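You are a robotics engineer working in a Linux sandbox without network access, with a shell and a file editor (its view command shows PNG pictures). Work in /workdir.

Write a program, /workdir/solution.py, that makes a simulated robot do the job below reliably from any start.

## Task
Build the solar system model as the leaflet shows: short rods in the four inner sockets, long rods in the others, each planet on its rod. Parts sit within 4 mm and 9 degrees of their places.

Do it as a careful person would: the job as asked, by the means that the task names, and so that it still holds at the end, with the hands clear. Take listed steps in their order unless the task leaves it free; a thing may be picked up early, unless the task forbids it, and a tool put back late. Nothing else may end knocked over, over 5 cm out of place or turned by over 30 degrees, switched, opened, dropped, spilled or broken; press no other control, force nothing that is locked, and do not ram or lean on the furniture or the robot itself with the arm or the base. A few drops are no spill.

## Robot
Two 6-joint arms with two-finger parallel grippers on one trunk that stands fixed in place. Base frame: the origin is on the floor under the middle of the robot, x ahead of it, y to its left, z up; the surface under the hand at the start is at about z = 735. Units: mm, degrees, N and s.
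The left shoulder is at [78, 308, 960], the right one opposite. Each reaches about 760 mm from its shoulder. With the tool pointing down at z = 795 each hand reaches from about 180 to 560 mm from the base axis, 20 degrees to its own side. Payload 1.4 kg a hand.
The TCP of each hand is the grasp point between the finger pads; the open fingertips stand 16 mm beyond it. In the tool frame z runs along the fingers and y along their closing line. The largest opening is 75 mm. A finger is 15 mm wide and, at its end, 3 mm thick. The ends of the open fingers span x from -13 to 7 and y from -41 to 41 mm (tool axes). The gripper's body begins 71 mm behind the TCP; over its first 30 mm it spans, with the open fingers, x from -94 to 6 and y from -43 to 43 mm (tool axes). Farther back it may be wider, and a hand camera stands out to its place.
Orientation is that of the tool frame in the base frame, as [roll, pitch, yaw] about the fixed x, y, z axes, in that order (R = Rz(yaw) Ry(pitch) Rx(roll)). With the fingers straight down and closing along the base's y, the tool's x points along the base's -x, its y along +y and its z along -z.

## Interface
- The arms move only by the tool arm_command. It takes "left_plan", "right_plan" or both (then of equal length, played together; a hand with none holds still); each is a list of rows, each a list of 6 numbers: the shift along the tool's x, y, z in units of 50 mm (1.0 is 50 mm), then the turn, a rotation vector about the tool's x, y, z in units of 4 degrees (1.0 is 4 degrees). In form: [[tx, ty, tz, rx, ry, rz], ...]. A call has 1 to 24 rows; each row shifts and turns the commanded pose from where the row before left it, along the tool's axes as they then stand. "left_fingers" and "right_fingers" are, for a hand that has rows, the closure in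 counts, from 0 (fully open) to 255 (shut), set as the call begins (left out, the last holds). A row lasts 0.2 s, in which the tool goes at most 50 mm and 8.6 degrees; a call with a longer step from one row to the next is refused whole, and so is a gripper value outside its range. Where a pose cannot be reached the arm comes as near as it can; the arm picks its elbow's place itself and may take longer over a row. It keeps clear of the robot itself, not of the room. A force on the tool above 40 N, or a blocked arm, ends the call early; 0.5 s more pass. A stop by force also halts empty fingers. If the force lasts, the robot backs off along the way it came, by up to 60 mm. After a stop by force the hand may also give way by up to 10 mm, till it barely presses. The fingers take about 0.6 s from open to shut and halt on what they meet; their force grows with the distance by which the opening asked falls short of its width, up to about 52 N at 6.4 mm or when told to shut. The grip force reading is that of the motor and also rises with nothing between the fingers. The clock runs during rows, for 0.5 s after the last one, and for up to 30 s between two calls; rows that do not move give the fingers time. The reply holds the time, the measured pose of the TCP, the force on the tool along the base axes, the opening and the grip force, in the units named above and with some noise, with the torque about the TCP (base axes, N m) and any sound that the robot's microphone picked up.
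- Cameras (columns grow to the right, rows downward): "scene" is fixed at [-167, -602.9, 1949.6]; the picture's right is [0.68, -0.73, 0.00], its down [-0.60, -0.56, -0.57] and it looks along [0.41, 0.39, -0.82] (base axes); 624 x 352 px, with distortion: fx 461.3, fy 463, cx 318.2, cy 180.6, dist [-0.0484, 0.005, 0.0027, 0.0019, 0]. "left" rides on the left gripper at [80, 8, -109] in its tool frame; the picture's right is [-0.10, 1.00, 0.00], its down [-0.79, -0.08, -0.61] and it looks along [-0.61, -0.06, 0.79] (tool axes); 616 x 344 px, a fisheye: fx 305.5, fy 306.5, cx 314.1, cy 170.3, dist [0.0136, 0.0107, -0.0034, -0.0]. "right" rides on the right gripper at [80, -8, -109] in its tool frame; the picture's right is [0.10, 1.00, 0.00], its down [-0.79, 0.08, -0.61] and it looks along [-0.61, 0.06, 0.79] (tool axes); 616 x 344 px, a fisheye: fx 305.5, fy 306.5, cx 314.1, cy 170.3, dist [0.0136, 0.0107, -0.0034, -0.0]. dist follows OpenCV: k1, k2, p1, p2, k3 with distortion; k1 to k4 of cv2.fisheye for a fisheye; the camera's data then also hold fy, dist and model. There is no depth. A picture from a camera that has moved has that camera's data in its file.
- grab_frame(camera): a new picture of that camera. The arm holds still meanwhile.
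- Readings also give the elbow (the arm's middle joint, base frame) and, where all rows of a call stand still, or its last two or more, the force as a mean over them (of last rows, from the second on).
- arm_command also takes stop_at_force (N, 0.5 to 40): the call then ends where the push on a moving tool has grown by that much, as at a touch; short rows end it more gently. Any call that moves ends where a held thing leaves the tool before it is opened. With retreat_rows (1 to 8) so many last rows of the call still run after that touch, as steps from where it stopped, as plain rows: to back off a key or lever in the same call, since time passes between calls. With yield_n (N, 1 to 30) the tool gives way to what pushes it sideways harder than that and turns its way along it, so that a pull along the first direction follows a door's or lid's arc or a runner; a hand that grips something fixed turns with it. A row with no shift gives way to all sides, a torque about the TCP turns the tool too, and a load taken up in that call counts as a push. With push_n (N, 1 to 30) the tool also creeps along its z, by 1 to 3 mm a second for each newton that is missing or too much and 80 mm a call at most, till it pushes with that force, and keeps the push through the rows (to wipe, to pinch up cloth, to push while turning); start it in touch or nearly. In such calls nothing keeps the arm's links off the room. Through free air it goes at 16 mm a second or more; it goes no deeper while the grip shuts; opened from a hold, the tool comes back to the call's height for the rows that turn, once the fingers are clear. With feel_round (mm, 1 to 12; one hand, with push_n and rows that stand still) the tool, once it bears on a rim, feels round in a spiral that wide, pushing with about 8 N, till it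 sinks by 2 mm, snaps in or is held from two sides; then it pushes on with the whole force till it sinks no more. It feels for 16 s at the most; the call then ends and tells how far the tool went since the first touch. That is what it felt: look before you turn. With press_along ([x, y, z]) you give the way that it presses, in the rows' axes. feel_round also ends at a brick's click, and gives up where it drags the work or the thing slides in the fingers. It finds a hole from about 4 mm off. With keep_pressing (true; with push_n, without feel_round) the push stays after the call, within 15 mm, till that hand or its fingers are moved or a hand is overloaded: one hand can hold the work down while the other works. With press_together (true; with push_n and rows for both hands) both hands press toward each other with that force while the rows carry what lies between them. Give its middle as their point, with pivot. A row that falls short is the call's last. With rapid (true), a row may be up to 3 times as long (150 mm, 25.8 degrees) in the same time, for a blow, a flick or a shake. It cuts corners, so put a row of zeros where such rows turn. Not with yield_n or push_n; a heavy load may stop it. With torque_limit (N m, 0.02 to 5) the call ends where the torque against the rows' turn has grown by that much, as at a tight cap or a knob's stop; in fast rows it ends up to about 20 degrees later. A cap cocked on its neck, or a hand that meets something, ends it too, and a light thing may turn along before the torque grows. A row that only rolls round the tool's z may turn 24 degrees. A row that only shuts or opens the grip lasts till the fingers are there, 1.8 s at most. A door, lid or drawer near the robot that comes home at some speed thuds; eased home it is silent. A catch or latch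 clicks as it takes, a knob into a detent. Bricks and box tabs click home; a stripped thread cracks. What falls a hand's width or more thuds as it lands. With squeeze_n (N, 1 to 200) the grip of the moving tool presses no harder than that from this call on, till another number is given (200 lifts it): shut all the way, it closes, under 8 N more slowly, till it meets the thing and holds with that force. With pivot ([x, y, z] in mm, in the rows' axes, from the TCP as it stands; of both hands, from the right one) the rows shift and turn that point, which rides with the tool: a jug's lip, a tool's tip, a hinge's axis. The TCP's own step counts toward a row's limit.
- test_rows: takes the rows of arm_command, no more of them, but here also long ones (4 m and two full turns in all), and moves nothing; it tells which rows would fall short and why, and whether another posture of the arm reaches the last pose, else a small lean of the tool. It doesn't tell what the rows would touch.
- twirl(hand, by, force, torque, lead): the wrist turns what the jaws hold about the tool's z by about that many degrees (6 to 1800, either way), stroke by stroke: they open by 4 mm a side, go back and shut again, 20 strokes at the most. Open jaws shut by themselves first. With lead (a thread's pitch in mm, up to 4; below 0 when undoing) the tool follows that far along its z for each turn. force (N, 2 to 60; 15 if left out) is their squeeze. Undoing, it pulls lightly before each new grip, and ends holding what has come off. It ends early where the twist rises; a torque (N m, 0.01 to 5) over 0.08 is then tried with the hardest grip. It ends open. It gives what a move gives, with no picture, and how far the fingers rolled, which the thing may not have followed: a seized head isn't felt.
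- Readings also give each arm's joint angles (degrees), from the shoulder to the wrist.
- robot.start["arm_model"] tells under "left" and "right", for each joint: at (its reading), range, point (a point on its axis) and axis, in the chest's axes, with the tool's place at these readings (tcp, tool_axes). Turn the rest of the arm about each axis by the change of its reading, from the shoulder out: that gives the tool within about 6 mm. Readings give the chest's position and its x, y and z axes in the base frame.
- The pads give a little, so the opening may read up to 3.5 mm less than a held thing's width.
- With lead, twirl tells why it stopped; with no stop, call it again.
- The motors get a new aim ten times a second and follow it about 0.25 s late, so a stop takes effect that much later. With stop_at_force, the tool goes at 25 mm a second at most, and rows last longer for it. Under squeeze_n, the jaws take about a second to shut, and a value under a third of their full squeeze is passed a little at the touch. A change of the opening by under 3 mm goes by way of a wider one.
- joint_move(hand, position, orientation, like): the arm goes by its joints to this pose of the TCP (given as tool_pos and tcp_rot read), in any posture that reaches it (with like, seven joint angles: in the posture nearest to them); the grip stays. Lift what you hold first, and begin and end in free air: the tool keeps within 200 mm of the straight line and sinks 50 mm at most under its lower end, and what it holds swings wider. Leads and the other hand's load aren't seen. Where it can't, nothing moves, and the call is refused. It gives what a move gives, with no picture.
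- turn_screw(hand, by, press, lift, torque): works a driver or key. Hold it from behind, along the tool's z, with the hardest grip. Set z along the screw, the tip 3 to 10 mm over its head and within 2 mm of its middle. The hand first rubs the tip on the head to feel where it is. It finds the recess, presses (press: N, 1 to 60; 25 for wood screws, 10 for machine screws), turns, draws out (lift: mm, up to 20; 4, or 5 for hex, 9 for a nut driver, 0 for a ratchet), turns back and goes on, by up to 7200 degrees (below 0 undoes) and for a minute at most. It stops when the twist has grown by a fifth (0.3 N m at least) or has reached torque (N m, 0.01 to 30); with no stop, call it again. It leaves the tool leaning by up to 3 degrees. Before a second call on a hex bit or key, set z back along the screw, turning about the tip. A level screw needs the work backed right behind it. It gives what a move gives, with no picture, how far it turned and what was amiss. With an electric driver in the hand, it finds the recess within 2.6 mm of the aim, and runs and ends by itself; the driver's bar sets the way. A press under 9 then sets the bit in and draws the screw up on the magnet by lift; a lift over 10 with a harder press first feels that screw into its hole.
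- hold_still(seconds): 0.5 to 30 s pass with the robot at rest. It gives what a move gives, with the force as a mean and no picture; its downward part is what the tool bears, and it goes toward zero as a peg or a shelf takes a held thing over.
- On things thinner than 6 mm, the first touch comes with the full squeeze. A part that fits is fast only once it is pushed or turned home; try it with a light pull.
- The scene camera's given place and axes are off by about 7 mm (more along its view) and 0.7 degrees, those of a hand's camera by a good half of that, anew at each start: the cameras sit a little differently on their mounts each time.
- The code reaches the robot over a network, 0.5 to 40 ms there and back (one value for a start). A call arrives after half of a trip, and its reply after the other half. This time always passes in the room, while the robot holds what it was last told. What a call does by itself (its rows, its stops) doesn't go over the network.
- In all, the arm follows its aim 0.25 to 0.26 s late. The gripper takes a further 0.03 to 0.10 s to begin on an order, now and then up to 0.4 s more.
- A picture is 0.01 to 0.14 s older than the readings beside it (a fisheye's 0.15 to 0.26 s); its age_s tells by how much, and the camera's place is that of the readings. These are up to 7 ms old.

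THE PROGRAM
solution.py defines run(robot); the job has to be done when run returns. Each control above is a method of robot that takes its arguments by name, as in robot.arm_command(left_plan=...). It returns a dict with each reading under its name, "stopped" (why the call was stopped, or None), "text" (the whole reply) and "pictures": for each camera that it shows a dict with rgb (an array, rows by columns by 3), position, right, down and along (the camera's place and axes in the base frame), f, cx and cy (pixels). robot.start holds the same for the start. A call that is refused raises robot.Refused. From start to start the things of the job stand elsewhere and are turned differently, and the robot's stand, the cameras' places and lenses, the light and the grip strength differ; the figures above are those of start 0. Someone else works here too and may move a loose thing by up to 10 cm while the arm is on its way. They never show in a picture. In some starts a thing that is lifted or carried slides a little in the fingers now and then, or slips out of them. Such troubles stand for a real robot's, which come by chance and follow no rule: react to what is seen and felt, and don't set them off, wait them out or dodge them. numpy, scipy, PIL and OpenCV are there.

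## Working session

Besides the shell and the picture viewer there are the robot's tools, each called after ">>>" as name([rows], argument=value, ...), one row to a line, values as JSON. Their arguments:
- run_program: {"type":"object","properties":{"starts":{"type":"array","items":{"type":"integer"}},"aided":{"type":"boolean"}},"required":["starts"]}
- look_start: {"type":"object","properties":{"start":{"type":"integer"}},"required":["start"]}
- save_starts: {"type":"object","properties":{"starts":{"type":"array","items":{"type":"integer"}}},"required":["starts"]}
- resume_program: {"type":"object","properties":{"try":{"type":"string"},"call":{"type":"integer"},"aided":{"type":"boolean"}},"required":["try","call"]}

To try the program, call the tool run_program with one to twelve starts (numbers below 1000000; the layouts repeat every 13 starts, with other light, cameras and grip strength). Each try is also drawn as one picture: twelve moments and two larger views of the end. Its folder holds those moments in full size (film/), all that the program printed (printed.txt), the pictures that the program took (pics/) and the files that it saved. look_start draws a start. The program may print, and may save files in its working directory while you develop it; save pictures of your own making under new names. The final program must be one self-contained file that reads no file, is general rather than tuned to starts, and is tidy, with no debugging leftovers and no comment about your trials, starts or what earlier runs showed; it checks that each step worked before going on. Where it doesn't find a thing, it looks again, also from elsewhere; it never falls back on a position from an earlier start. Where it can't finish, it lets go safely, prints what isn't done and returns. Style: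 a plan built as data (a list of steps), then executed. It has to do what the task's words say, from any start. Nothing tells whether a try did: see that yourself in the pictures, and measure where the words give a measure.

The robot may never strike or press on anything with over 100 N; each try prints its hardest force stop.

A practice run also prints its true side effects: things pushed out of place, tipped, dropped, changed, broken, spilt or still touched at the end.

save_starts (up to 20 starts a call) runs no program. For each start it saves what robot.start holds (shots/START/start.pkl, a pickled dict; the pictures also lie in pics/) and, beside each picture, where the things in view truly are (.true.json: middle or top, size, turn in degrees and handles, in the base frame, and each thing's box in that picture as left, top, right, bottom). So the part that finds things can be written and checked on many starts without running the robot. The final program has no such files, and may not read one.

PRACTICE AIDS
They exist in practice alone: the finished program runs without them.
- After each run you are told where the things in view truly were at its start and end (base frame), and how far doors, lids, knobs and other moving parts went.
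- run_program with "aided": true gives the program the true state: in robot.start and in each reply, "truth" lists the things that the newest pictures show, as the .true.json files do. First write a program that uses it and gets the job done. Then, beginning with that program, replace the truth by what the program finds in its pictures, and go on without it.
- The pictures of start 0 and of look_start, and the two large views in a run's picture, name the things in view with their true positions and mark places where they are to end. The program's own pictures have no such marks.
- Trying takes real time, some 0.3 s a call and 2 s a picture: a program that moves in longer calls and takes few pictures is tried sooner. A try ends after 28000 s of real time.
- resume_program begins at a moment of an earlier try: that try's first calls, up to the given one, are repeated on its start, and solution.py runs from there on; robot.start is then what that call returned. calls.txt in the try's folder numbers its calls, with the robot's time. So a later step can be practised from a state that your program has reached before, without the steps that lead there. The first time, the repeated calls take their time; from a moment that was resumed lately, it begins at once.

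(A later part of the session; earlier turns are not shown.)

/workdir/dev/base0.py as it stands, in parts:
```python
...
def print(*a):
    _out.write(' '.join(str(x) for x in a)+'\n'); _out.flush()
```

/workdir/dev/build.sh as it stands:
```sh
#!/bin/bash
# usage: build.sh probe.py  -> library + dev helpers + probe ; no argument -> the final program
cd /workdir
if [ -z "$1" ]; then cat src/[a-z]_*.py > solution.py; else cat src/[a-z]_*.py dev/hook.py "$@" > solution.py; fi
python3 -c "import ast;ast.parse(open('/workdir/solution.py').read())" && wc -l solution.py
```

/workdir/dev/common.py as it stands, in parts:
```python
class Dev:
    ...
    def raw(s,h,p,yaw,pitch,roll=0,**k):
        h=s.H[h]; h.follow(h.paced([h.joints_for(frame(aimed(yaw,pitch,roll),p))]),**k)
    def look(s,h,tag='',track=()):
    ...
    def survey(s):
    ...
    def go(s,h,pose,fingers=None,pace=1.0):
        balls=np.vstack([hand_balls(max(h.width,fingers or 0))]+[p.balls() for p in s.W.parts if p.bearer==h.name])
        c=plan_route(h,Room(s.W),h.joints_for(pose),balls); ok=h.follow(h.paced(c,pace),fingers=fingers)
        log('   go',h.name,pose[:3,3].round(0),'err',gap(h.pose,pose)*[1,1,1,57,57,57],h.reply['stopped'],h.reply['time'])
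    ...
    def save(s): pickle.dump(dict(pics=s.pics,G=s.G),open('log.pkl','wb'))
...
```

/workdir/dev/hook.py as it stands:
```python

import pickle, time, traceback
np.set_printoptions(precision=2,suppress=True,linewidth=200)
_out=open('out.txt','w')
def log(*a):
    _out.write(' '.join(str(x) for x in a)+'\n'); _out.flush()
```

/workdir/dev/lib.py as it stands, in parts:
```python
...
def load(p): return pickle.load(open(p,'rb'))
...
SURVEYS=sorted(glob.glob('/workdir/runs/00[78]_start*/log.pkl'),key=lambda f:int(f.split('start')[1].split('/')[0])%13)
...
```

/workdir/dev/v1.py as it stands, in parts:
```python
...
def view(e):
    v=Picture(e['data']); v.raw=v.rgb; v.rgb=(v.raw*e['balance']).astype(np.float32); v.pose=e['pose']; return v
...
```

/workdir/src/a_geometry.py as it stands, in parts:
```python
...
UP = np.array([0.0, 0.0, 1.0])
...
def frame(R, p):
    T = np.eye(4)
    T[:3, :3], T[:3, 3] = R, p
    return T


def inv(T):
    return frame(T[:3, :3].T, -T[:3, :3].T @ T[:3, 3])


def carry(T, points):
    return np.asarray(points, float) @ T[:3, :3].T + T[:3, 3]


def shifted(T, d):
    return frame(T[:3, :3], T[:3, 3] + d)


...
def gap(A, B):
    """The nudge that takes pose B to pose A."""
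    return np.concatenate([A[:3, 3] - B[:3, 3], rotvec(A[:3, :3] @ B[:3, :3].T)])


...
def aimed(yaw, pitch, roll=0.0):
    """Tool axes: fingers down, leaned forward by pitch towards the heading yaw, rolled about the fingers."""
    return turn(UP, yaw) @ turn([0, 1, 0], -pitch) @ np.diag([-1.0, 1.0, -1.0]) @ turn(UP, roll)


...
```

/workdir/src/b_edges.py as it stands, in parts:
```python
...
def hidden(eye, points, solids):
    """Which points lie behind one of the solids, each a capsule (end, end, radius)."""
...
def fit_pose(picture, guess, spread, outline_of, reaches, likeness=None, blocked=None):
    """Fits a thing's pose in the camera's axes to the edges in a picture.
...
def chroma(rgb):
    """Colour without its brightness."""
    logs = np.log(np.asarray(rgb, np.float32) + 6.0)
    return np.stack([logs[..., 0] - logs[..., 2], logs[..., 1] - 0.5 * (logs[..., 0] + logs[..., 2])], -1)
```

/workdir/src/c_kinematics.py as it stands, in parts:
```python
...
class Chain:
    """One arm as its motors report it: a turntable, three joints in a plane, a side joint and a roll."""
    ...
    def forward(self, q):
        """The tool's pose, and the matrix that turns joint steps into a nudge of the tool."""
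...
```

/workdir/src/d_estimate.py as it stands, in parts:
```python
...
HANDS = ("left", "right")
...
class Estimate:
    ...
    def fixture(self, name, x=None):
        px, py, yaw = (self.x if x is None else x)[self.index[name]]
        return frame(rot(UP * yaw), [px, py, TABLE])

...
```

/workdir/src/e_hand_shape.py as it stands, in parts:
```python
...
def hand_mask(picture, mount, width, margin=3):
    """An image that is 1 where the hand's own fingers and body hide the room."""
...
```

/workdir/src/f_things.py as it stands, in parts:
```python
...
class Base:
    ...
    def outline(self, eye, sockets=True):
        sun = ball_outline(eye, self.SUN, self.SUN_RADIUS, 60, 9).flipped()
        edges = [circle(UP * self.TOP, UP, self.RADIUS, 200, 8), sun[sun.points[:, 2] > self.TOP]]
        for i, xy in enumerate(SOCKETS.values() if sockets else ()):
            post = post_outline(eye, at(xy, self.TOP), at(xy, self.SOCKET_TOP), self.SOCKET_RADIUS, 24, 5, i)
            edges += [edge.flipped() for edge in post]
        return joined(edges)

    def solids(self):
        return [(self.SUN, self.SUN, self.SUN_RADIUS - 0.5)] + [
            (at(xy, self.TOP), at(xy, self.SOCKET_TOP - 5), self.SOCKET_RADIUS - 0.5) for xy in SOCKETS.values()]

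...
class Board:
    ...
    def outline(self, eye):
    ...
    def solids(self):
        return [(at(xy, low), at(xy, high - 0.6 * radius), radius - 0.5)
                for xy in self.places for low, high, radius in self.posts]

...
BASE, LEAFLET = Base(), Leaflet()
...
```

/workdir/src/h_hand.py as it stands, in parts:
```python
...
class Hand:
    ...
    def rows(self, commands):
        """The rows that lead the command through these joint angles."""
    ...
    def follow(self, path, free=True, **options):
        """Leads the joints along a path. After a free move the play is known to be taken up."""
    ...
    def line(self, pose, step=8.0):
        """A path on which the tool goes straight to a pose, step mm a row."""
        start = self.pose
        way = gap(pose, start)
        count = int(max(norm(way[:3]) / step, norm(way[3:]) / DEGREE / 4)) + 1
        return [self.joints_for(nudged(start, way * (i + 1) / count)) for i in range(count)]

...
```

View /workdir/v/a.png

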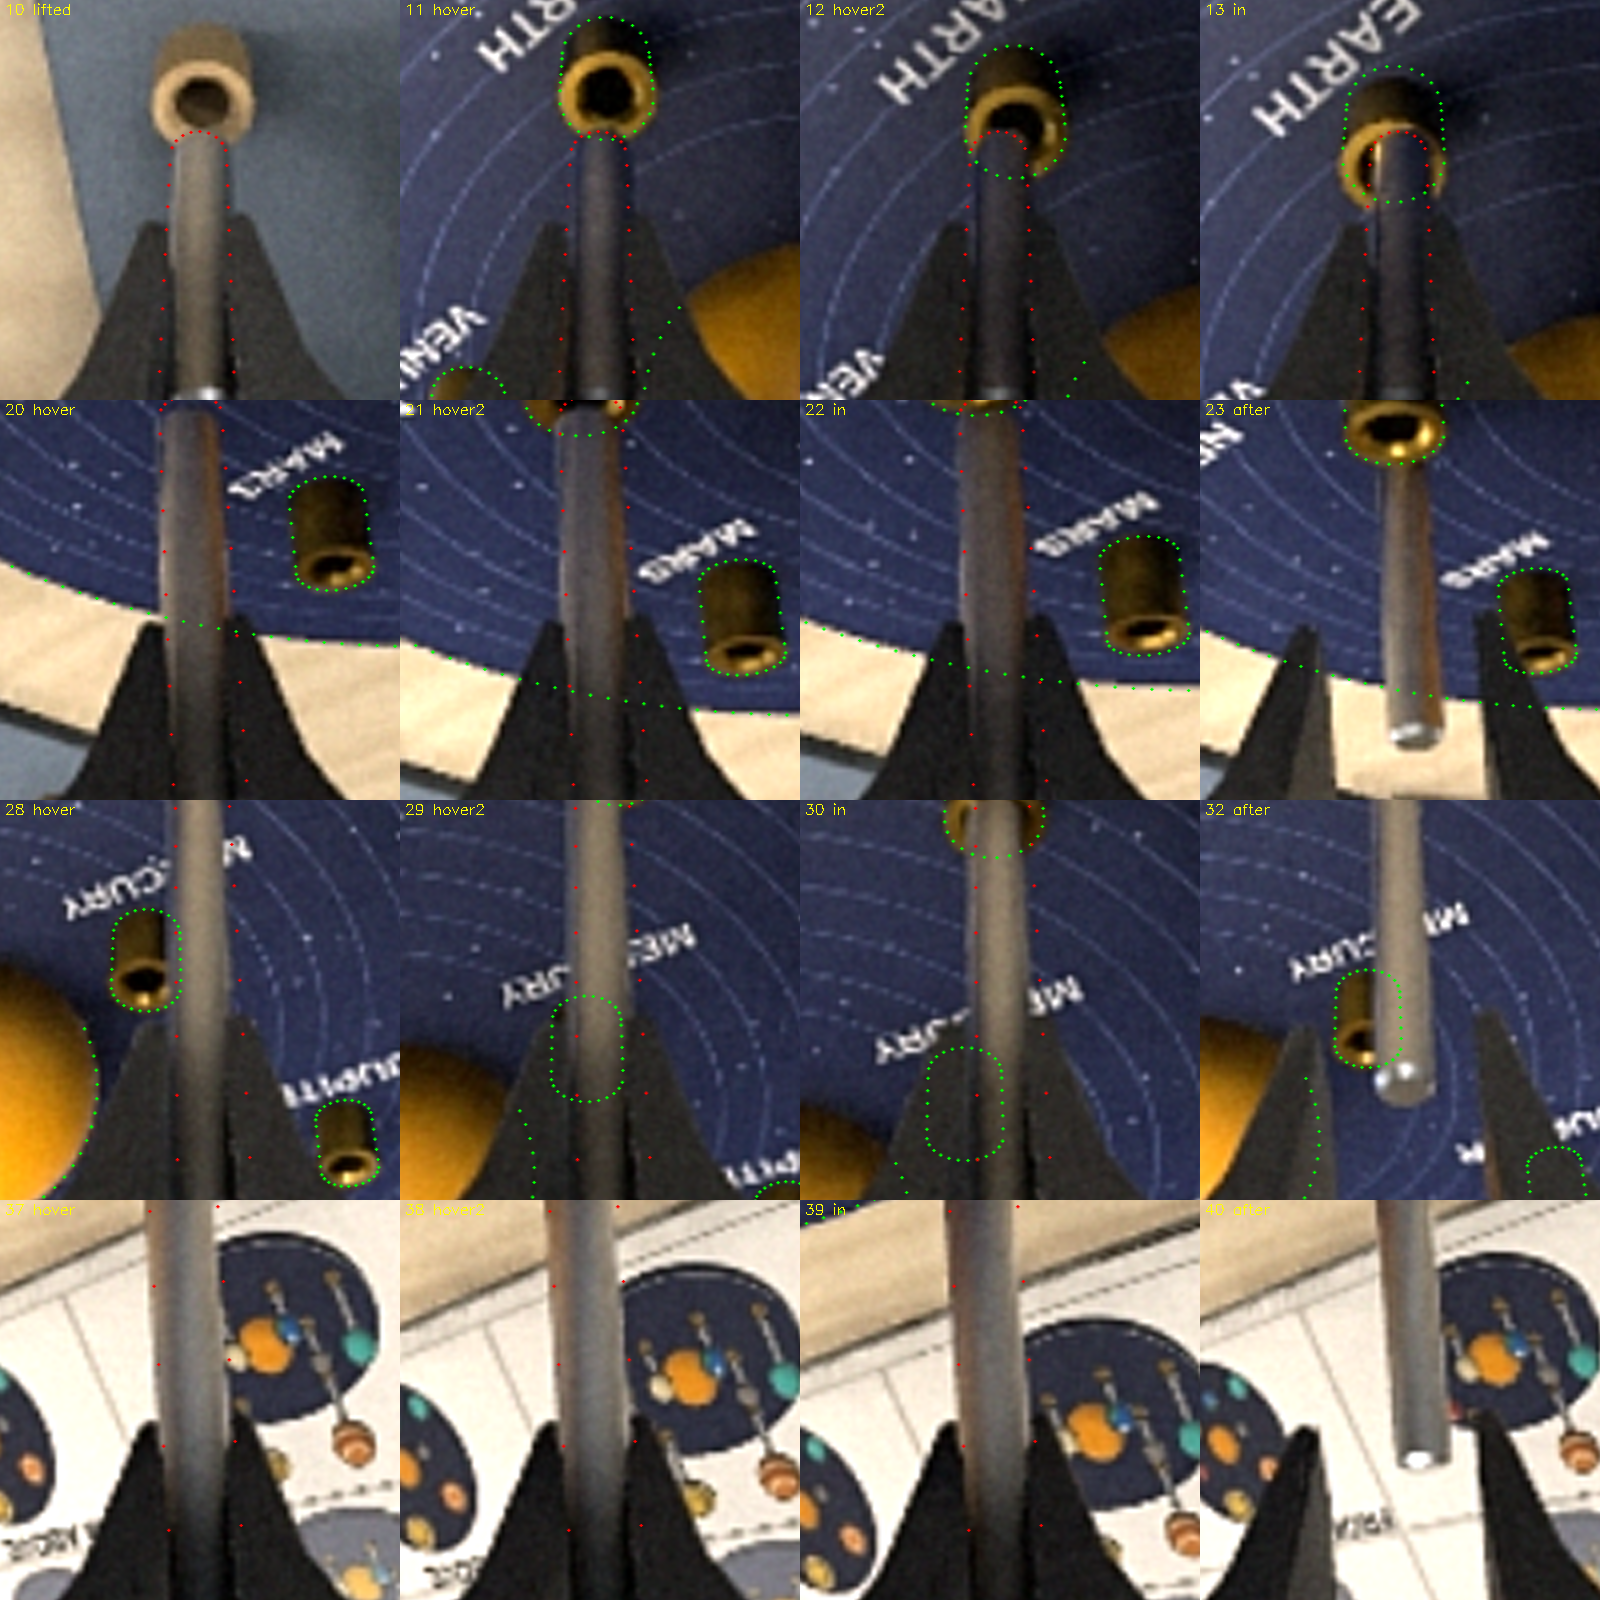

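```bash
cd /workdir; sed -n 20,60p runs/010_start8/calls.txt | cut -c1-150; cat > dev/v2.py <<'E'
from v1 import *
L=load(f'/workdir/runs/{sys.argv[1]}/log.pkl'); P=L['pics']
g=P[-1]; B=g['fixtures']['base']
gm={'left':None}
for i,e in enumerate(P):
    if e['tag']=='survey' or e['tool'][1,3]>250: continue
    v=view(e); smooth=cv2.GaussianBlur(v.rgb,(0,0),.7); v.warmth=chroma(smooth)[...,0]
    blocked=hand_mask(v,e['mount'],e['width'])
    sol=[(carry(inv(B),m-a*(30 if 'short' in n else 47)),carry(inv(B),m+a*(30 if 'short' in n else 47)),5) for n,b,m,a in e['parts'] if 'rod' in n]+BASE.solids()
    def o(eye):
        x=BASE.outline(eye); return x[~hidden(eye,x.points,sol)]
    f=fit_pose(v,inv(v.pose)@e['fixtures']['base'],np.diag([5]*3+[.03]*3)**2,o,(12,8,6,4,3,2),-v.warmth/.4,blocked)
    cam=B@inv(f.pose); tool=cam@inv(e['mount']); rd=v.given@inv(e['mount'])
    print(i,e['tag'].ljust(8),'age',e['data'].get('age_s'),f.hits,'read',rd[:3,3],'cam-read',gap(tool,rd)*[1,1,1,57,57,57],'est-cam',gap(e['tool'],tool)*[1,1,1,57,57,57])
E
cd dev; python3 v2.py 010_start8
```

```text
20 30.9 s grab_frame
21 31.8 s arm_command
22 33.1 s arm_command
23 33.1 s grab_frame
24 34.9 s arm_command
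25 34.9 s grab_frame
26 37.2 s arm_command
27 37.2 s grab_frame
28 38.3 s arm_command
29 38.3 s grab_frame
30 39.2 s arm_command
31 39.9 s arm_command
32 40.6 s arm_command
33 41.4 s arm_command
34 42.1 s arm_command
35 42.8 s arm_command
36 43.6 s arm_command
37 44.3 s arm_command
38 45.0 s arm_command
39 45.8 s arm_command
40 45.8 s grab_frame
41 46.6 s arm_command
42 47.3 s arm_command
43 48.0 s arm_command
44 48.0 s grab_frame
45 48.8 s arm_command
46 49.9 s arm_command
47 51.7 s arm_command
48 51.7 s grab_frame
49 56.0 s arm_command
50 56.0 s grab_frame
51 58.1 s arm_command
52 58.1 s grab_frame
53 59.0 s arm_command
54 60.4 s arm_command
55 60.4 s grab_frame
56 62.2 s arm_command
57 62.2 s grab_frame
58 66.5 s arm_command
59 66.5 s grab_frame
60 67.5 s arm_command
11 hover    age 0.234 288 read [323.67  97.3  838.52] cam-read [ 3.15  4.47 -3.7   2.3  -1.39 -4.55] est-cam [-0.04  0.05  0.17 -0.06  0.13 -0.04]
12 hover2   age 0.209 263 read [324.53  99.96 823.91] cam-read [ 1.85  0.9  -2.74  2.1  -1.31 -5.23] est-cam [ 0.    0.15  0.01 -0.01  0.08  0.2 ]
13 in       age 0.223 256 read [325.87 103.26 819.39] cam-read [ 1.2   2.48 -3.16  2.02 -1.02 -5.06] est-cam [ 0.59 -1.42  0.43  0.07 -0.19  0.02]
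14 pulled   age 0.217 256 read [325.89 103.84 820.16] cam-read [ 1.18  1.94 -3.95  2.11 -1.08 -5.22] est-cam [ 0.6  -0.88  1.2  -0.02 -0.13  0.18]
15 after    age 0.204 294 read [325.68 103.45 842.27] cam-read [ 1.97  2.04 -5.8   1.99 -1.2  -5.13] est-cam [-0.05 -0.14  0.46  0.04  0.1   0.09]
20 hover    age 0.215 293 read [358.1   29.3  836.41] cam-read [ 2.01  2.74 -2.18  3.97 -2.26 -3.21] est-cam [ 0.03  0.25  0.02 -0.03  0.04 -0.03]
21 hover2   age 0.216 304 read [355.98  31.   819.52] cam-read [ 1.69  2.83 -1.8   3.96 -2.3  -3.29] est-cam [ 0.11  0.13 -0.   -0.01  0.03  0.01]
22 in       age 0.214 301 read [360.96  26.57 816.05] cam-read [ 2.17  2.66 -1.8   3.96 -2.48 -3.17] est-cam [-0.43  0.29 -0.04  0.1   0.16  0.08]
23 after    age 0.221 310 read [339.17  44.9  831.77] cam-read [ 3.21  1.82 -4.56  3.83 -2.4  -3.29] est-cam [-0.12  0.31  0.3  -0.01  0.05 -0.02]
28 hover    age 0.214 342 read [325.58 171.3  872.29] cam-read [ 2.75  5.86 -2.43  3.35 -1.07 -4.17] est-cam [-0.28  0.08 -0.05 -0.01 -0.02  0.01]
29 hover2   age 0.22 297 read [319.01 168.26 853.88] cam-read [ 1.21  5.14 -1.71  3.29 -1.08 -4.37] est-cam [ 0.03  0.18 -0.24 -0.06 -0.01  0.01]
30 in       age 0.208 294 read [323.12 170.36 834.12] cam-read [ 0.95  4.82 -2.39  3.41 -1.11 -4.36] est-cam [ 0.33  0.44  0.61 -0.09  0.06  0.06]
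31 pulled   age 0.225 297 read [322.67 170.03 841.48] cam-read [ 1.52  5.21 -3.83  3.42 -0.97 -4.34] est-cam [-0.28  0.09  2.01 -0.1  -0.09  0.04]
32 after    age 0.221 305 read [311.16 175.64 874.33] cam-read [ 1.12  4.91 -4.12  3.27 -1.03 -4.44] est-cam [-0.19  0.1   0.44  0.04  0.05  0.05]
37 hover    age 0.203 158 read [468.42 154.75 869.6 ] cam-read [ 1.68  3.53 -1.11  4.74 -1.46 -1.75] est-cam [ 0.33 -0.35 -0.25 -0.03 -0.   -0.18]
38 hover2   age 0.222 174 read [469.59 150.5  857.15] cam-read [ 1.04  3.89 -0.39  4.77 -1.4  -1.88] est-cam [ 0.25 -0.41 -0.26 -0.03 -0.03 -0.08]
39 in       age 0.203 187 read [474.23 149.13 834.11] cam-read [ 1.51  2.63 -1.45  4.69 -1.52 -1.87] est-cam [-0.09  0.79  1.19  0.09  0.07  0.04]
40 after    age 0.21 200 read [446.92 165.4  865.08] cam-read [ 1.54  0.47 -2.82  4.76 -1.42 -2.13] est-cam [-0.55  0.64  0.3  -0.01 -0.03  0.15]
```

```bash
cd /workdir; cat > dev/p8.py <<'E'
def run(robot):
  D=Dev(robot); rec=[]
  try:
    D.survey(); W,E=D.W,D.E; rng=np.random.default_rng(1)
    B=E.fixture('base')
    for hn,pos,yaw,pitch in (('left',(-75,60,100),-20,5),('right',(-20,-90,100),20,25)):
        h=D.H[hn]; T0=frame(aimed(yaw,pitch),carry(B,pos)); D.go(h,T0,fingers=8)
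        for i in range(22):
            d=rng.normal(size=3)*(0.7,2,4)[i%3]; T=shifted(T0,d+UP*(0,-15)[(i//3)%2])
            path=h.line(T,6); h.follow(path); r0=h.read.copy()
            if i<6: D.look(h,'now')
            time.sleep(0.5); v=D.look(h,'later',[BASE] if i==0 else [])
            rec.append(dict(hand=hn,pic=len(D.pics)-1,want=path[-1],cmd=h.command.copy(),q=h.q.copy(),r0=r0,r1=h.read.copy()))
            log(hn,i,'late',gap(h.read,r0)[:3],'err',gap(h.pose,T)[:3])
        D.raw(hn,(290,h.side*470,1020),0,5)
  except Exception: log(traceback.format_exc())
  D.save(); pickle.dump(rec,open('rec.pkl','wb'))
E
dev/build.sh dev/common.py dev/p8.py
```

```text
1282 solution.py
```

>>> run_program(starts=[8,5], aided=true)

```text
start 8: the program ran to its end; ended at 104 s after 120 calls; force stops 0; side effects: none; picture: runs/011_start8/film.png
truly, at the start (base frame, mm): solar system base middle [406.0, 79.0, 766.0], turned -93.0 degrees; short rod middle [316.0, 342.0, 773.0], turned -89.0 degrees; small grey planet middle [309.0, -222.0, 754.0], turned 30.0 degrees; short rod middle [317.0, 282.0, 773.0], turned -89.0 degrees; cream planet middle [564.0, -257.0, 750.0], turned 72.0 degrees; short rod middle [376.0, 343.0, 773.0], turned -89.0 degrees; blue and green planet middle [258.0, -270.0, 758.0], turned 107.0 degrees; short rod middle [377.0, 283.0, 773.0], turned -89.0 degrees; red planet middle [232.0, -333.0, 748.0], turned -59.0 degrees; long rod middle [436.0, 344.0, 790.0], turned -89.0 degrees; striped orange planet middle [541.0, -152.0, 768.0], turned -178.0 degrees; long rod middle [437.0, 285.0, 790.0], turned -89.0 degrees; ringed yellow planet middle [542.0, -334.0, 754.0], turned -6.0 degrees; long rod middle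 [496.0, 346.0, 790.0], turned -89.0 degrees; teal planet middle [250.0, -120.0, 753.0], turned 129.0 degrees; long rod middle [497.0, 286.0, 790.0], turned -89.0 degrees
truly, at the end (base frame, mm): solar system base middle [406.0, 79.0, 766.0], turned -93.0 degrees; short rod middle [316.0, 342.0, 773.0], turned -89.0 degrees; small grey planet middle [309.0, -222.0, 754.0], turned 30.0 degrees; short rod middle [317.0, 282.0, 773.0], turned -89.0 degrees; cream planet middle [564.0, -257.0, 750.0], turned 72.0 degrees; short rod middle [376.0, 343.0, 773.0], turned -89.0 degrees; blue and green planet middle [258.0, -270.0, 758.0], turned 107.0 degrees; short rod middle [377.0, 283.0, 773.0], turned -89.0 degrees; red planet middle [232.0, -333.0, 748.0], turned -59.0 degrees; long rod middle [436.0, 344.0, 790.0], turned -89.0 degrees; striped orange planet middle [541.0, -152.0, 768.0], turned -178.0 degrees; long rod middle [437.0, 285.0, 790.0], turned -89.0 degrees; ringed yellow planet middle [542.0, -334.0, 754.0], turned -6.0 degrees; long rod middle [496.0, 346.0, 790.0], turned -89.0 degrees; teal planet middle [250.0, -120.0, 753.0], turned 129.0 degrees; long rod middle [497.0, 286.0, 790.0], turned -89.0 degrees

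start 5: the program ran to its end; ended at 108 s after 120 calls; force stops 0; side effects: none; picture: runs/011_start5/film.png
truly, at the start (base frame, mm): solar system base middle [374.0, -17.0, 766.0], turned -91.0 degrees; short rod middle [301.0, 242.0, 773.0], turned -91.0 degrees; small grey planet middle [282.0, -437.0, 746.0], turned 73.0 degrees; short rod middle [301.0, 182.0, 773.0], turned -91.0 degrees; cream planet middle [415.0, -252.0, 758.0], turned -170.0 degrees; short rod middle [361.0, 242.0, 773.0], turned -91.0 degrees; blue and green planet middle [251.0, -348.0, 758.0], turned -19.0 degrees; short rod middle [361.0, 182.0, 773.0], turned -91.0 degrees; red planet middle [230.0, -257.0, 748.0], turned 143.0 degrees; long rod middle [421.0, 241.0, 790.0], turned -91.0 degrees; striped orange planet middle [509.0, -277.0, 776.0], turned -90.0 degrees; long rod middle [421.0, 181.0, 790.0], turned -91.0 degrees; ringed yellow planet middle [494.0, -445.0, 754.0], turned 169.0 degrees; long rod middle [481.0, 240.0, 790.0], turned -91.0 degrees; teal planet middle [337.0, -258.0, 761.0], turned 6.0 degrees; long rod middle [481.0, 180.0, 790.0], turned -91.0 degrees
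truly, at the end (base frame, mm): solar system base middle [374.0, -17.0, 766.0], turned -91.0 degrees; short rod middle [301.0, 242.0, 773.0], turned -91.0 degrees; small grey planet middle [282.0, -437.0, 746.0], turned 73.0 degrees; short rod middle [301.0, 182.0, 773.0], turned -91.0 degrees; cream planet middle [415.0, -252.0, 758.0], turned -170.0 degrees; short rod middle [361.0, 242.0, 773.0], turned -91.0 degrees; blue and green planet middle [251.0, -348.0, 758.0], turned -19.0 degrees; short rod middle [361.0, 182.0, 773.0], turned -91.0 degrees; red planet middle [230.0, -257.0, 748.0], turned 143.0 degrees; long rod middle [421.0, 241.0, 790.0], turned -91.0 degrees; striped orange planet middle [509.0, -277.0, 776.0], turned -90.0 degrees; long rod middle [421.0, 181.0, 790.0], turned -91.0 degrees; ringed yellow planet middle [494.0, -445.0, 754.0], turned 169.0 degrees; long rod middle [481.0, 240.0, 790.0], turned -91.0 degrees; teal planet middle [337.0, -258.0, 761.0], turned 6.0 degrees; long rod middle [481.0, 180.0, 790.0], turned -91.0 degrees
```

```bash
cd /workdir; cat > dev/v3.py <<'E'
from v1 import *
def camfit(e):
    v=view(e); smooth=cv2.GaussianBlur(v.rgb,(0,0),.7); w=chroma(smooth)[...,0]; B=e['fixtures']['base']
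    sol=BASE.solids()+[(carry(inv(B),m-a*(30 if 'short' in n else 47)),carry(inv(B),m+a*(30 if 'short' in n else 47)),5) for n,b,m,a in e['parts'] if 'rod' in n]
    def o(eye):
        x=BASE.outline(eye); return x[~hidden(eye,x.points,sol)]
    f=fit_pose(v,inv(v.pose)@B,np.diag([5]*3+[.03]*3)**2,o,(12,8,6,4,3,2),-w/.4,hand_mask(v,e['mount'],e['width']))
    return inv(f.pose)@inv(e['mount']),v.given@inv(e['mount']),f
if __name__=='__main__':
  out=[]
  for run in sys.argv[1:]:
    L=load(f'/workdir/runs/{run}/log.pkl'); P=L['pics']; rec=load(f'/workdir/runs/{run}/rec.pkl'); B=P[-1]['fixtures']['base']
    m=load(SURVEYS[0])['start']['arm_model']
    for hn in HANDS:
        ch=Chain(m[hn],np.array([0,0,960.])); rows=[]
        for r in rec:
            if r['hand']!=hn: continue
            tool,rd,f=camfit(P[r['pic']]); tool=B@tool; s=''
            if P[r['pic']-1]['tag']=='now': s='stale '+str(gap(B@camfit(P[r['pic']-1])[0],tool)[:3])
            rows.append((gap(tool,P[r['pic']]['tool'])*[1,1,1,57.3,57.3,57.3],np.degrees(r['q']),np.degrees(r['want']-r['q']),np.degrees(r['cmd']-r['q']),gap(r['r1'],r['r0'])[:3],s,gap(ch.forward(r['q'])[0],ch.forward(r['want'])[0])[:3]))
        print(run,hn)
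        for i,r in enumerate(rows): print(i,'cam-est',r[0],'dq',r[1]-rows[max(i-1,0)][1],'miss',r[6],r[5])
        print('std',np.std([r[0] for r in rows],0),'miss',np.std([r[6] for r in rows],0),'late',np.abs([r[4] for r in rows]).max(0)); out.append((run,hn,rows))
  pickle.dump(out,open('/workdir/dev/fine.pkl','wb'))
E
cd dev; python3 v3.py 011_start8 011_start5
```

```text
011_start8 left
0 cam-est [ 0.72  0.17 -0.08  0.06 -0.12 -0.22] dq [0. 0. 0. 0. 0. 0.] miss [-2.64  1.49 -1.57] stale [ 0.14 -0.02 -0.17]
1 cam-est [ 0.54  0.01 -0.15  0.01 -0.14 -0.26] dq [ 0.01  0.5  -1.41  0.82 -0.09  0.33] miss [ 0.67 -0.18  1.26] stale [-0.04  0.6   0.34]
2 cam-est [-0.11 -0.67 -0.8   0.04 -0.08 -0.34] dq [-0.17 -0.42  0.58 -0.82 -0.05 -0.37] miss [ 1.2  -0.09  0.52] stale [ 0.77 -0.7   0.21]
3 cam-est [ 0.42 -0.31 -0.24 -0.06 -0.06 -0.22] dq [ 0.22  2.55  0.75 -2.74  0.11  0.13] miss [-0.92  0.99  0.19] stale [ 0.21 -0.1   1.35]
4 cam-est [ 0.23 -0.27 -0.31 -0.07 -0.12 -0.24] dq [ 0.24  0.28  0.06 -0.37  0.01  0.21] miss [ 0.51 -0.15 -0.22] stale [0.12 0.47 0.48]
5 cam-est [-0.52 -1.53 -0.55 -0.03 -0.1  -0.49] dq [-0.43  0.47 -0.06 -0.17 -0.04 -0.35] miss [-2.26  1.52 -2.27] stale [ 0.23 -0.68  1.66]
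6 cam-est [ 0.31 -0.14 -0.8   0.04 -0.12 -0.26] dq [ 0.13 -2.79 -1.13  3.32 -0.09  0.05] miss [0.13 1.06 0.68] 
7 cam-est [-0.57 -1.69 -0.54 -0.03 -0.06 -0.51] dq [-0.33 -0.27  0.02  0.27  0.06 -0.18] miss [0.53 0.43 0.06] 
8 cam-est [ 0.23 -0.5  -0.4  -0.06 -0.02 -0.25] dq [ 2.48 -0.4   1.25 -1.07  0.39  2.57] miss [ 1.66 -0.2   0.12] 
9 cam-est [-0.62 -1.32 -0.42  0.02 -0.18 -0.5 ] dq [-2.02  3.   -0.17 -2.11 -0.39 -2.24] miss [-0.72  0.33 -1.01] 
10 cam-est [-0.53 -1.28 -0.41 -0.06 -0.12 -0.48] dq [-0.03  0.64 -0.8   0.07  0.06 -0.01] miss [-2.09  1.33 -0.77] 
11 cam-est [-0.41 -1.42 -0.45  0.04 -0.14 -0.5 ] dq [-1.3  -0.01 -1.41  0.94 -0.31 -1.5 ] miss [2.18 0.4  0.9 ] 
12 cam-est [ 0.4  -0.19 -0.52 -0.09 -0.05 -0.24] dq [ 1.72 -2.65  0.85  2.24  0.68  1.96] miss [-1.36  0.61 -0.1 ] 
13 cam-est [ 0.4  -0.31  0.02  0.04 -0.13 -0.32] dq [-0.02  0.26 -0.05 -1.06 -0.59  0.07] miss [ 1.01 -1.59  0.  ] 
14 cam-est [ 0.42 -0.18 -0.25 -0.04 -0.07 -0.24] dq [ 0.14  0.53 -0.53  1.49  0.49  0.02] miss [-1.72  2.31 -1.49] 
15 cam-est [-0.57 -1.37 -0.37 -0.03 -0.14 -0.5 ] dq [-0.48  1.41  1.7  -3.79 -0.26 -0.34] miss [ 0.31 -0.5  -0.74] 
16 cam-est [-0.29 -1.31 -0.57  0.07 -0.1  -0.5 ] dq [-0.55 -0.88  1.15 -0.54 -0.17 -0.82] miss [-2.24  2.02 -1.2 ] 
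17 cam-est [-0.11 -0.37 -0.36 -0.03 -0.02 -0.35] dq [ 0.21 -0.07  0.34 -0.66  0.11  0.4 ] miss [ 2.35 -0.43  0.45] 
18 cam-est [ 0.16 -0.32 -0.61 -0.05 -0.03 -0.27] dq [ 0.47 -1.32 -2.77  4.49  0.31  0.41] miss [-0.48  0.43  0.23] 
19 cam-est [ 0.41  0.06 -0.23  0.02 -0.16 -0.24] dq [ 0.1   0.25 -0.14 -0.2  -0.22  0.08] miss [0.62 0.5  0.7 ] 
20 cam-est [-0.4  -1.77 -0.03  0.   -0.11 -0.52] dq [-0.44  0.63  0.44 -0.57  0.01 -0.42] miss [ 0.02  0.21 -0.93] 
21 cam-est [ 0.08 -0.67 -0.38  0.01 -0.16 -0.49] dq [ 0.18  1.02  1.72 -2.83 -0.14  0.29] miss [-1.36  0.65 -1.4 ] 
std [0.42 0.62 0.21 0.05 0.05 0.12] miss [1.44 0.88 0.91] late [0.46 1.01 0.7 ]
011_start8 right
0 cam-est [-0.11  0.11  0.   -0.03 -0.03  0.01] dq [0. 0. 0. 0. 0. 0.] miss [-1.96  0.76 -1.13] stale [ 1.56 -0.3   0.03]
1 cam-est [-1.64  2.58  0.47  0.09 -0.09  0.3 ] dq [-0.71 -0.   -0.46  0.17 -0.14 -0.61] miss [-2.14 -1.07 -1.  ] stale [-1.6  -0.08 -0.97]
2 cam-est [-1.19  1.49 -0.33  0.06  0.05  0.19] dq [ 0.2  -0.12 -0.65  0.93  0.12  0.28] miss [ 1.15 -0.45  0.47] stale [ 0.6   0.37 -0.94]
3 cam-est [-1.23  2.44  0.97  0.1  -0.15  0.26] dq [-0.6   1.63  1.94 -4.25 -0.33 -0.75] miss [1.04 1.13 0.96] stale [-0.17  1.07  2.21]
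4 cam-est [-1.49  1.99 -0.31  0.06 -0.06  0.35] dq [-0.17 -0.13  0.13  0.53 -0.06  0.09] miss [ 0.74 -0.87 -2.03] stale [0.99 0.94 0.17]
5 cam-est [-1.41  1.84 -0.04  0.07 -0.04  0.28] dq [-0.88 -0.63  1.91 -1.81 -0.69 -0.85] miss [ 0.53 -1.42  1.5 ] stale [0.65 1.45 1.38]
6 cam-est [-0.34  0.46  0.01  0.09  0.    0.05] dq [ 1.12 -0.67 -3.54  4.71  0.74  1.  ] miss [-0.47 -0.16 -0.86] 
7 cam-est [-0.21  0.72 -0.11  0.13 -0.    0.08] dq [-0.   -0.06 -0.52  0.48  0.   -0.02] miss [1.15 0.27 0.25] 
8 cam-est [-1.21  1.75  0.99  0.18 -0.06  0.19] dq [-0.18  0.29 -0.47 -0.18  0.53 -0.12] miss [1.72 0.06 2.08] 
9 cam-est [ 0.4   0.21  1.01  0.1  -0.12  0.01] dq [ 0.33  1.4   2.28 -3.   -0.09  0.28] miss [ 0.05 -0.85  0.22] 
10 cam-est [-0.83  1.42  0.79  0.06 -0.12  0.2 ] dq [-0.25  0.18  0.68 -1.06 -0.18 -0.03] miss [ 0.79 -1.48 -1.93] 
11 cam-est [-1.62  1.91 -0.31  0.03 -0.04  0.27] dq [-0.17 -0.91 -0.57  1.73 -0.37 -0.47] miss [-1.66 -0.15 -0.95] 
12 cam-est [-0.27  0.72 -0.18  0.07 -0.02  0.07] dq [ 0.43 -0.9  -1.97  2.67  0.45  0.66] miss [0.68 0.76 0.01] 
13 cam-est [-1.63  2.34 -0.07  0.02 -0.04  0.28] dq [-0.37 -0.4   1.21 -1.39 -0.77 -0.9 ] miss [-0.31  1.31  2.2 ] 
14 cam-est [-1.55  2.46  1.28  0.18 -0.09  0.37] dq [-0.42  0.96 -1.53  0.58  0.66 -0.08] miss [ 0.46 -0.21  2.02] 
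15 cam-est [ 0.42 -0.06  0.83  0.08 -0.13  0.03] dq [ 0.43  0.95  2.12 -2.8  -0.39  0.76] miss [ 1.71  0.49 -0.45] 
16 cam-est [ 0.06  0.33  0.82  0.16 -0.09  0.05] dq [ 0.31  0.05  0.2  -0.    0.37 -0.01] miss [-0.12  0.29  0.22] 
17 cam-est [-1.44  2.1   0.05  0.06 -0.09  0.31] dq [-0.61 -0.61  0.38  0.36 -0.21 -0.39] miss [-1.05 -0.36 -1.87] 
18 cam-est [-0.09  0.51 -0.17  0.04 -0.01  0.05] dq [ 0.32 -1.05 -1.29  1.89 -0.13  0.14] miss [-0.24  0.39 -0.69] 
19 cam-est [ 0.14  0.7   1.12  0.16 -0.1   0.03] dq [ 0.3   0.48 -1.94  1.2   0.28  0.43] miss [ 2.94 -0.33  4.64] 
20 cam-est [-0.13  0.53 -0.21  0.07  0.05  0.03] dq [ 0.73 -0.26  2.75 -1.27  0.08  0.58] miss [-2.5  -1.21 -4.49] 
21 cam-est [-1.45  2.54  1.2   0.12 -0.14  0.27] dq [-0.65  0.5   0.39 -2.14 -0.14 -1.1 ] miss [-0.24  1.18  3.79] 
std [0.73 0.89 0.57 0.05 0.06 0.12] miss [1.33 0.82 2.  ] late [0.71 1.12 0.88]
011_start5 left
0 cam-est [ 0.1   0.02 -0.12 -0.02 -0.06  0.02] dq [0. 0. 0. 0. 0. 0.] miss [-2.97  0.92 -1.76] stale [ 0.75 -0.58  0.48]
1 cam-est [-1.07 -0.44 -0.11  0.09 -0.14 -0.22] dq [-0.42  0.32 -0.65  0.86 -0.72 -0.14] miss [-4.12  1.16 -1.36] stale [-1.08  0.38 -0.47]
2 cam-est [-1.42 -0.43 -0.21  0.12 -0.   -0.21] dq [-0.22 -0.37 -0.34 -0.67  0.49 -0.13] miss [ 1.51 -1.27  0.68] stale [-0.91  0.41 -1.07]
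3 cam-est [-0.94 -0.55  0.01  0.02 -0.19 -0.22] dq [-0.04  1.83  0.88 -2.56 -0.31 -0.04] miss [-0.27 -0.38  1.79] stale [ 0.64 -0.73  1.21]
4 cam-est [-0.09  0.4   0.2  -0.03 -0.05  0.07] dq [ 0.27  0.56  0.12 -0.16  0.27  0.13] miss [-0.34  0.26 -0.59] stale [-0.02 -0.18  0.34]
5 cam-est [-1.19 -0.25  0.08  0.03 -0.18 -0.22] dq [-0.4   0.33 -0.72  0.48 -0.4  -0.38] miss [-1.89 -0.21  0.41] stale [-0.73  0.28 -0.44]
6 cam-est [ 0.14  0.56  0.09  0.02 -0.05  0.03] dq [ 0.3  -1.57 -1.05  2.29  0.65  0.57] miss [ 1.04 -0.44 -1.92] 
7 cam-est [-0.93 -0.83 -0.01  0.08 -0.1  -0.16] dq [-0.33 -1.07  0.17  0.31 -0.64 -0.67] miss [ 1.35 -2.61  1.92] 
8 cam-est [-0.14 -0.1   0.21 -0.03 -0.    0.09] dq [ 2.31  0.47  0.92 -0.57  0.7   2.42] miss [-1.12  0.36 -1.59] 
9 cam-est [-1.15 -0.52  0.11  0.   -0.15 -0.18] dq [-2.01  1.64  0.25 -1.96 -0.72 -2.  ] miss [-1.23 -1.02  1.22] 
10 cam-est [-1.45 -0.56  0.14 -0.05 -0.07 -0.16] dq [-0.2   1.19 -1.25 -0.01  0.67 -0.2 ] miss [ 0.13  0.32 -0.81] 
11 cam-est [-1.39 -0.23  0.09  0.1  -0.14 -0.21] dq [-0.88 -0.21 -0.13  0.77 -0.47 -0.8 ] miss [-1.95  0.37 -1.93] 
12 cam-est [-0.11  0.24 -0.05  0.07 -0.02  0.04] dq [ 1.05 -2.51 -0.19  1.96  0.41  1.05] miss [1.25 0.59 1.9 ] 
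13 cam-est [ 0.47  0.91 -0.    0.07 -0.18  0.11] dq [ 0.17  0.61 -0.21 -0.72 -0.67  0.08] miss [ 0.68 -2.4   0.21] 
14 cam-est [-0.12  0.25 -0.02 -0.02 -0.06  0.04] dq [ 0.39 -0.05 -0.13  0.88  0.9   0.34] miss [-0.84  0.84  0.39] 
15 cam-est [-1.21 -0.67  0.29  0.01 -0.21 -0.19] dq [-0.87  1.39  1.58 -3.29 -1.09 -0.97] miss [ 1.5  -1.55  0.17] 
16 cam-est [-1.04 -0.3   0.22  0.01 -0.   -0.15] dq [ 0.08 -0.18  0.79  0.14  0.95  0.46] miss [-1.81  1.61 -2.32] 
17 cam-est [ 0.47  0.84 -0.06  0.13 -0.14  0.06] dq [ 0.23 -0.91  0.82 -0.79 -0.68  0.13] miss [ 0.5  -2.37  2.39] 
18 cam-est [-0.63  0.12 -0.14  0.03 -0.01  0.01] dq [-0.07 -0.4  -2.48  3.19  0.65 -0.25] miss [ 0.16  1.32 -2.83] 
19 cam-est [ 0.46  0.53 -0.05  0.06 -0.18  0.09] dq [ 0.25  0.07 -0.75  0.75 -0.52  0.36] miss [-0.53 -0.26  1.06] 
20 cam-est [-1.33 -1.06  0.1  -0.   -0.07 -0.19] dq [-0.32 -0.05  0.88 -1.23  0.44 -0.23] miss [ 1.63 -1.33  0.82] 
21 cam-est [ 0.33  0.64  0.18  0.05 -0.13  0.13] dq [ 0.32  0.94  1.69 -1.96 -0.37 -0.12] miss [-2.59  0.53  0.17] 
std [0.69 0.54 0.13 0.05 0.07 0.13] miss [1.58 1.21 1.5 ] late [1.31 0.73 0.72]
011_start5 right
0 cam-est [-0.02 -0.   -0.01  0.01  0.   -0.01] dq [0. 0. 0. 0. 0. 0.] miss [-1.38  0.16 -0.8 ] stale [ 1.02 -0.11  0.61]
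1 cam-est [-0.12  0.1  -0.09  0.07 -0.06 -0.03] dq [ 0.21  0.36 -0.78  0.46  0.37 -0.71] miss [-0.48 -0.62 -0.14] stale [-0.87 -0.38 -0.73]
2 cam-est [-0.24 -0.04 -0.48 -0.02 -0.06  0.02] dq [ 0.33 -0.56 -0.03  0.23  0.01  0.94] miss [2.29 1.17 1.37] stale [ 0.19 -0.57 -1.23]
3 cam-est [-0.99  1.06  0.13 -0.11 -0.06  0.22] dq [-0.82  2.41  2.23 -4.45 -0.41 -0.74] miss [-0.9  -0.07 -0.18] stale [-0.31 -0.06  0.31]
4 cam-est [-1.17  1.02 -0.94  0.01  0.08  0.15] dq [ 0.01 -0.29 -0.1   0.66  0.23 -0.12] miss [-0.77 -0.83 -1.56] stale [ 0.68  0.55 -0.  ]
5 cam-est [-0.76  1.35  0.15 -0.05 -0.08  0.2 ] dq [-0.97  0.27  0.66 -1.94 -0.42 -1.1 ] miss [3.24 2.12 2.79] stale [-0.3   1.09  0.6 ]
6 cam-est [-0.38 -0.05 -0.49 -0.01  0.03 -0.  ] dq [ 1.1  -2.4  -1.75  4.86  0.67  1.23] miss [-1.72 -2.1  -1.08] 
7 cam-est [ 0.15 -0.23  0.32 -0.05 -0.07 -0.06] dq [ 0.09  0.13 -0.76  0.88 -0.54  0.04] miss [-1.33 -0.12 -0.71] 
8 cam-est [-1.48  1.89  0.23  0.09 -0.04  0.21] dq [-0.4   0.82 -1.03 -0.19  0.3  -0.48] miss [1.82 0.28 1.2 ] 
9 cam-est [ 0.07 -0.54 -0.05 -0.11 -0.03  0.01] dq [ 0.53  1.78  2.53 -4.16 -0.07  0.78] miss [0.35 1.67 0.6 ] 
10 cam-est [-1.06  1.26  0.1  -0.05 -0.02  0.25] dq [-0.34  0.08  0.44 -0.6   0.01 -0.27] miss [1.16 0.01 0.18] 
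11 cam-est [-1.45  1.37 -0.94 -0.06  0.01  0.2 ] dq [-0.58 -1.3  -0.25  1.78 -0.18 -0.84] miss [-0.79 -1.78 -0.03] 
12 cam-est [-0.34  0.28 -0.45  0.03  0.    0.01] dq [ 0.82 -1.58 -1.5   2.46  0.55  0.76] miss [1.19 0.19 0.56] 
13 cam-est [-0.87  1.51  0.32 -0.05 -0.13  0.26] dq [-0.74  0.94  0.22 -0.62 -0.9  -0.62] miss [ 0.86  0.01 -1.34] 
14 cam-est [-1.09  2.01  0.02  0.04 -0.05  0.25] dq [-0.45  0.87 -1.41  1.2   0.25 -0.2 ] miss [-1.38 -2.62 -1.39] 
15 cam-est [-0.2   0.19 -0.11 -0.03 -0.05  0.04] dq [ 1.12  0.71  2.62 -4.28  0.59  0.65] miss [ 1.28  0.63 -0.5 ] 
16 cam-est [-0.67  1.1   0.01 -0.1  -0.06  0.28] dq [-0.21 -0.01  0.22 -0.08 -0.37  0.24] miss [ 0.55 -0.21  0.7 ] 
17 cam-est [-1.3   1.59 -0.85 -0.04  0.04  0.23] dq [-0.63 -0.93 -0.13  1.34 -0.35 -0.93] miss [-1.66 -0.21  0.6 ] 
18 cam-est [-0.17  0.04 -0.42  0.02  0.02  0.04] dq [ 0.38 -1.23 -1.18  1.89  0.46  0.53] miss [ 0.83 -0.69  0.2 ] 
19 cam-est [-0.02  0.09  0.16  0.03 -0.09  0.01] dq [ 0.91  1.1  -1.12  0.42  0.06  0.72] miss [ 0.31 -0.15 -0.93] 
20 cam-est [-0.14  0.13 -0.58  0.    0.01  0.01] dq [ 0.31 -1.25  1.19  0.03  0.24  0.44] miss [1.51 0.56 1.82] 
21 cam-est [-0.93  1.38  0.09 -0.09 -0.1   0.23] dq [-0.74  1.96  1.51 -3.39 -0.45 -0.85] miss [-1.74 -0.05 -0.83] 
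std [0.52 0.76 0.39 0.06 0.05 0.12] miss [1.41 1.07 1.09] late [1.35 1.75 1.66]
```

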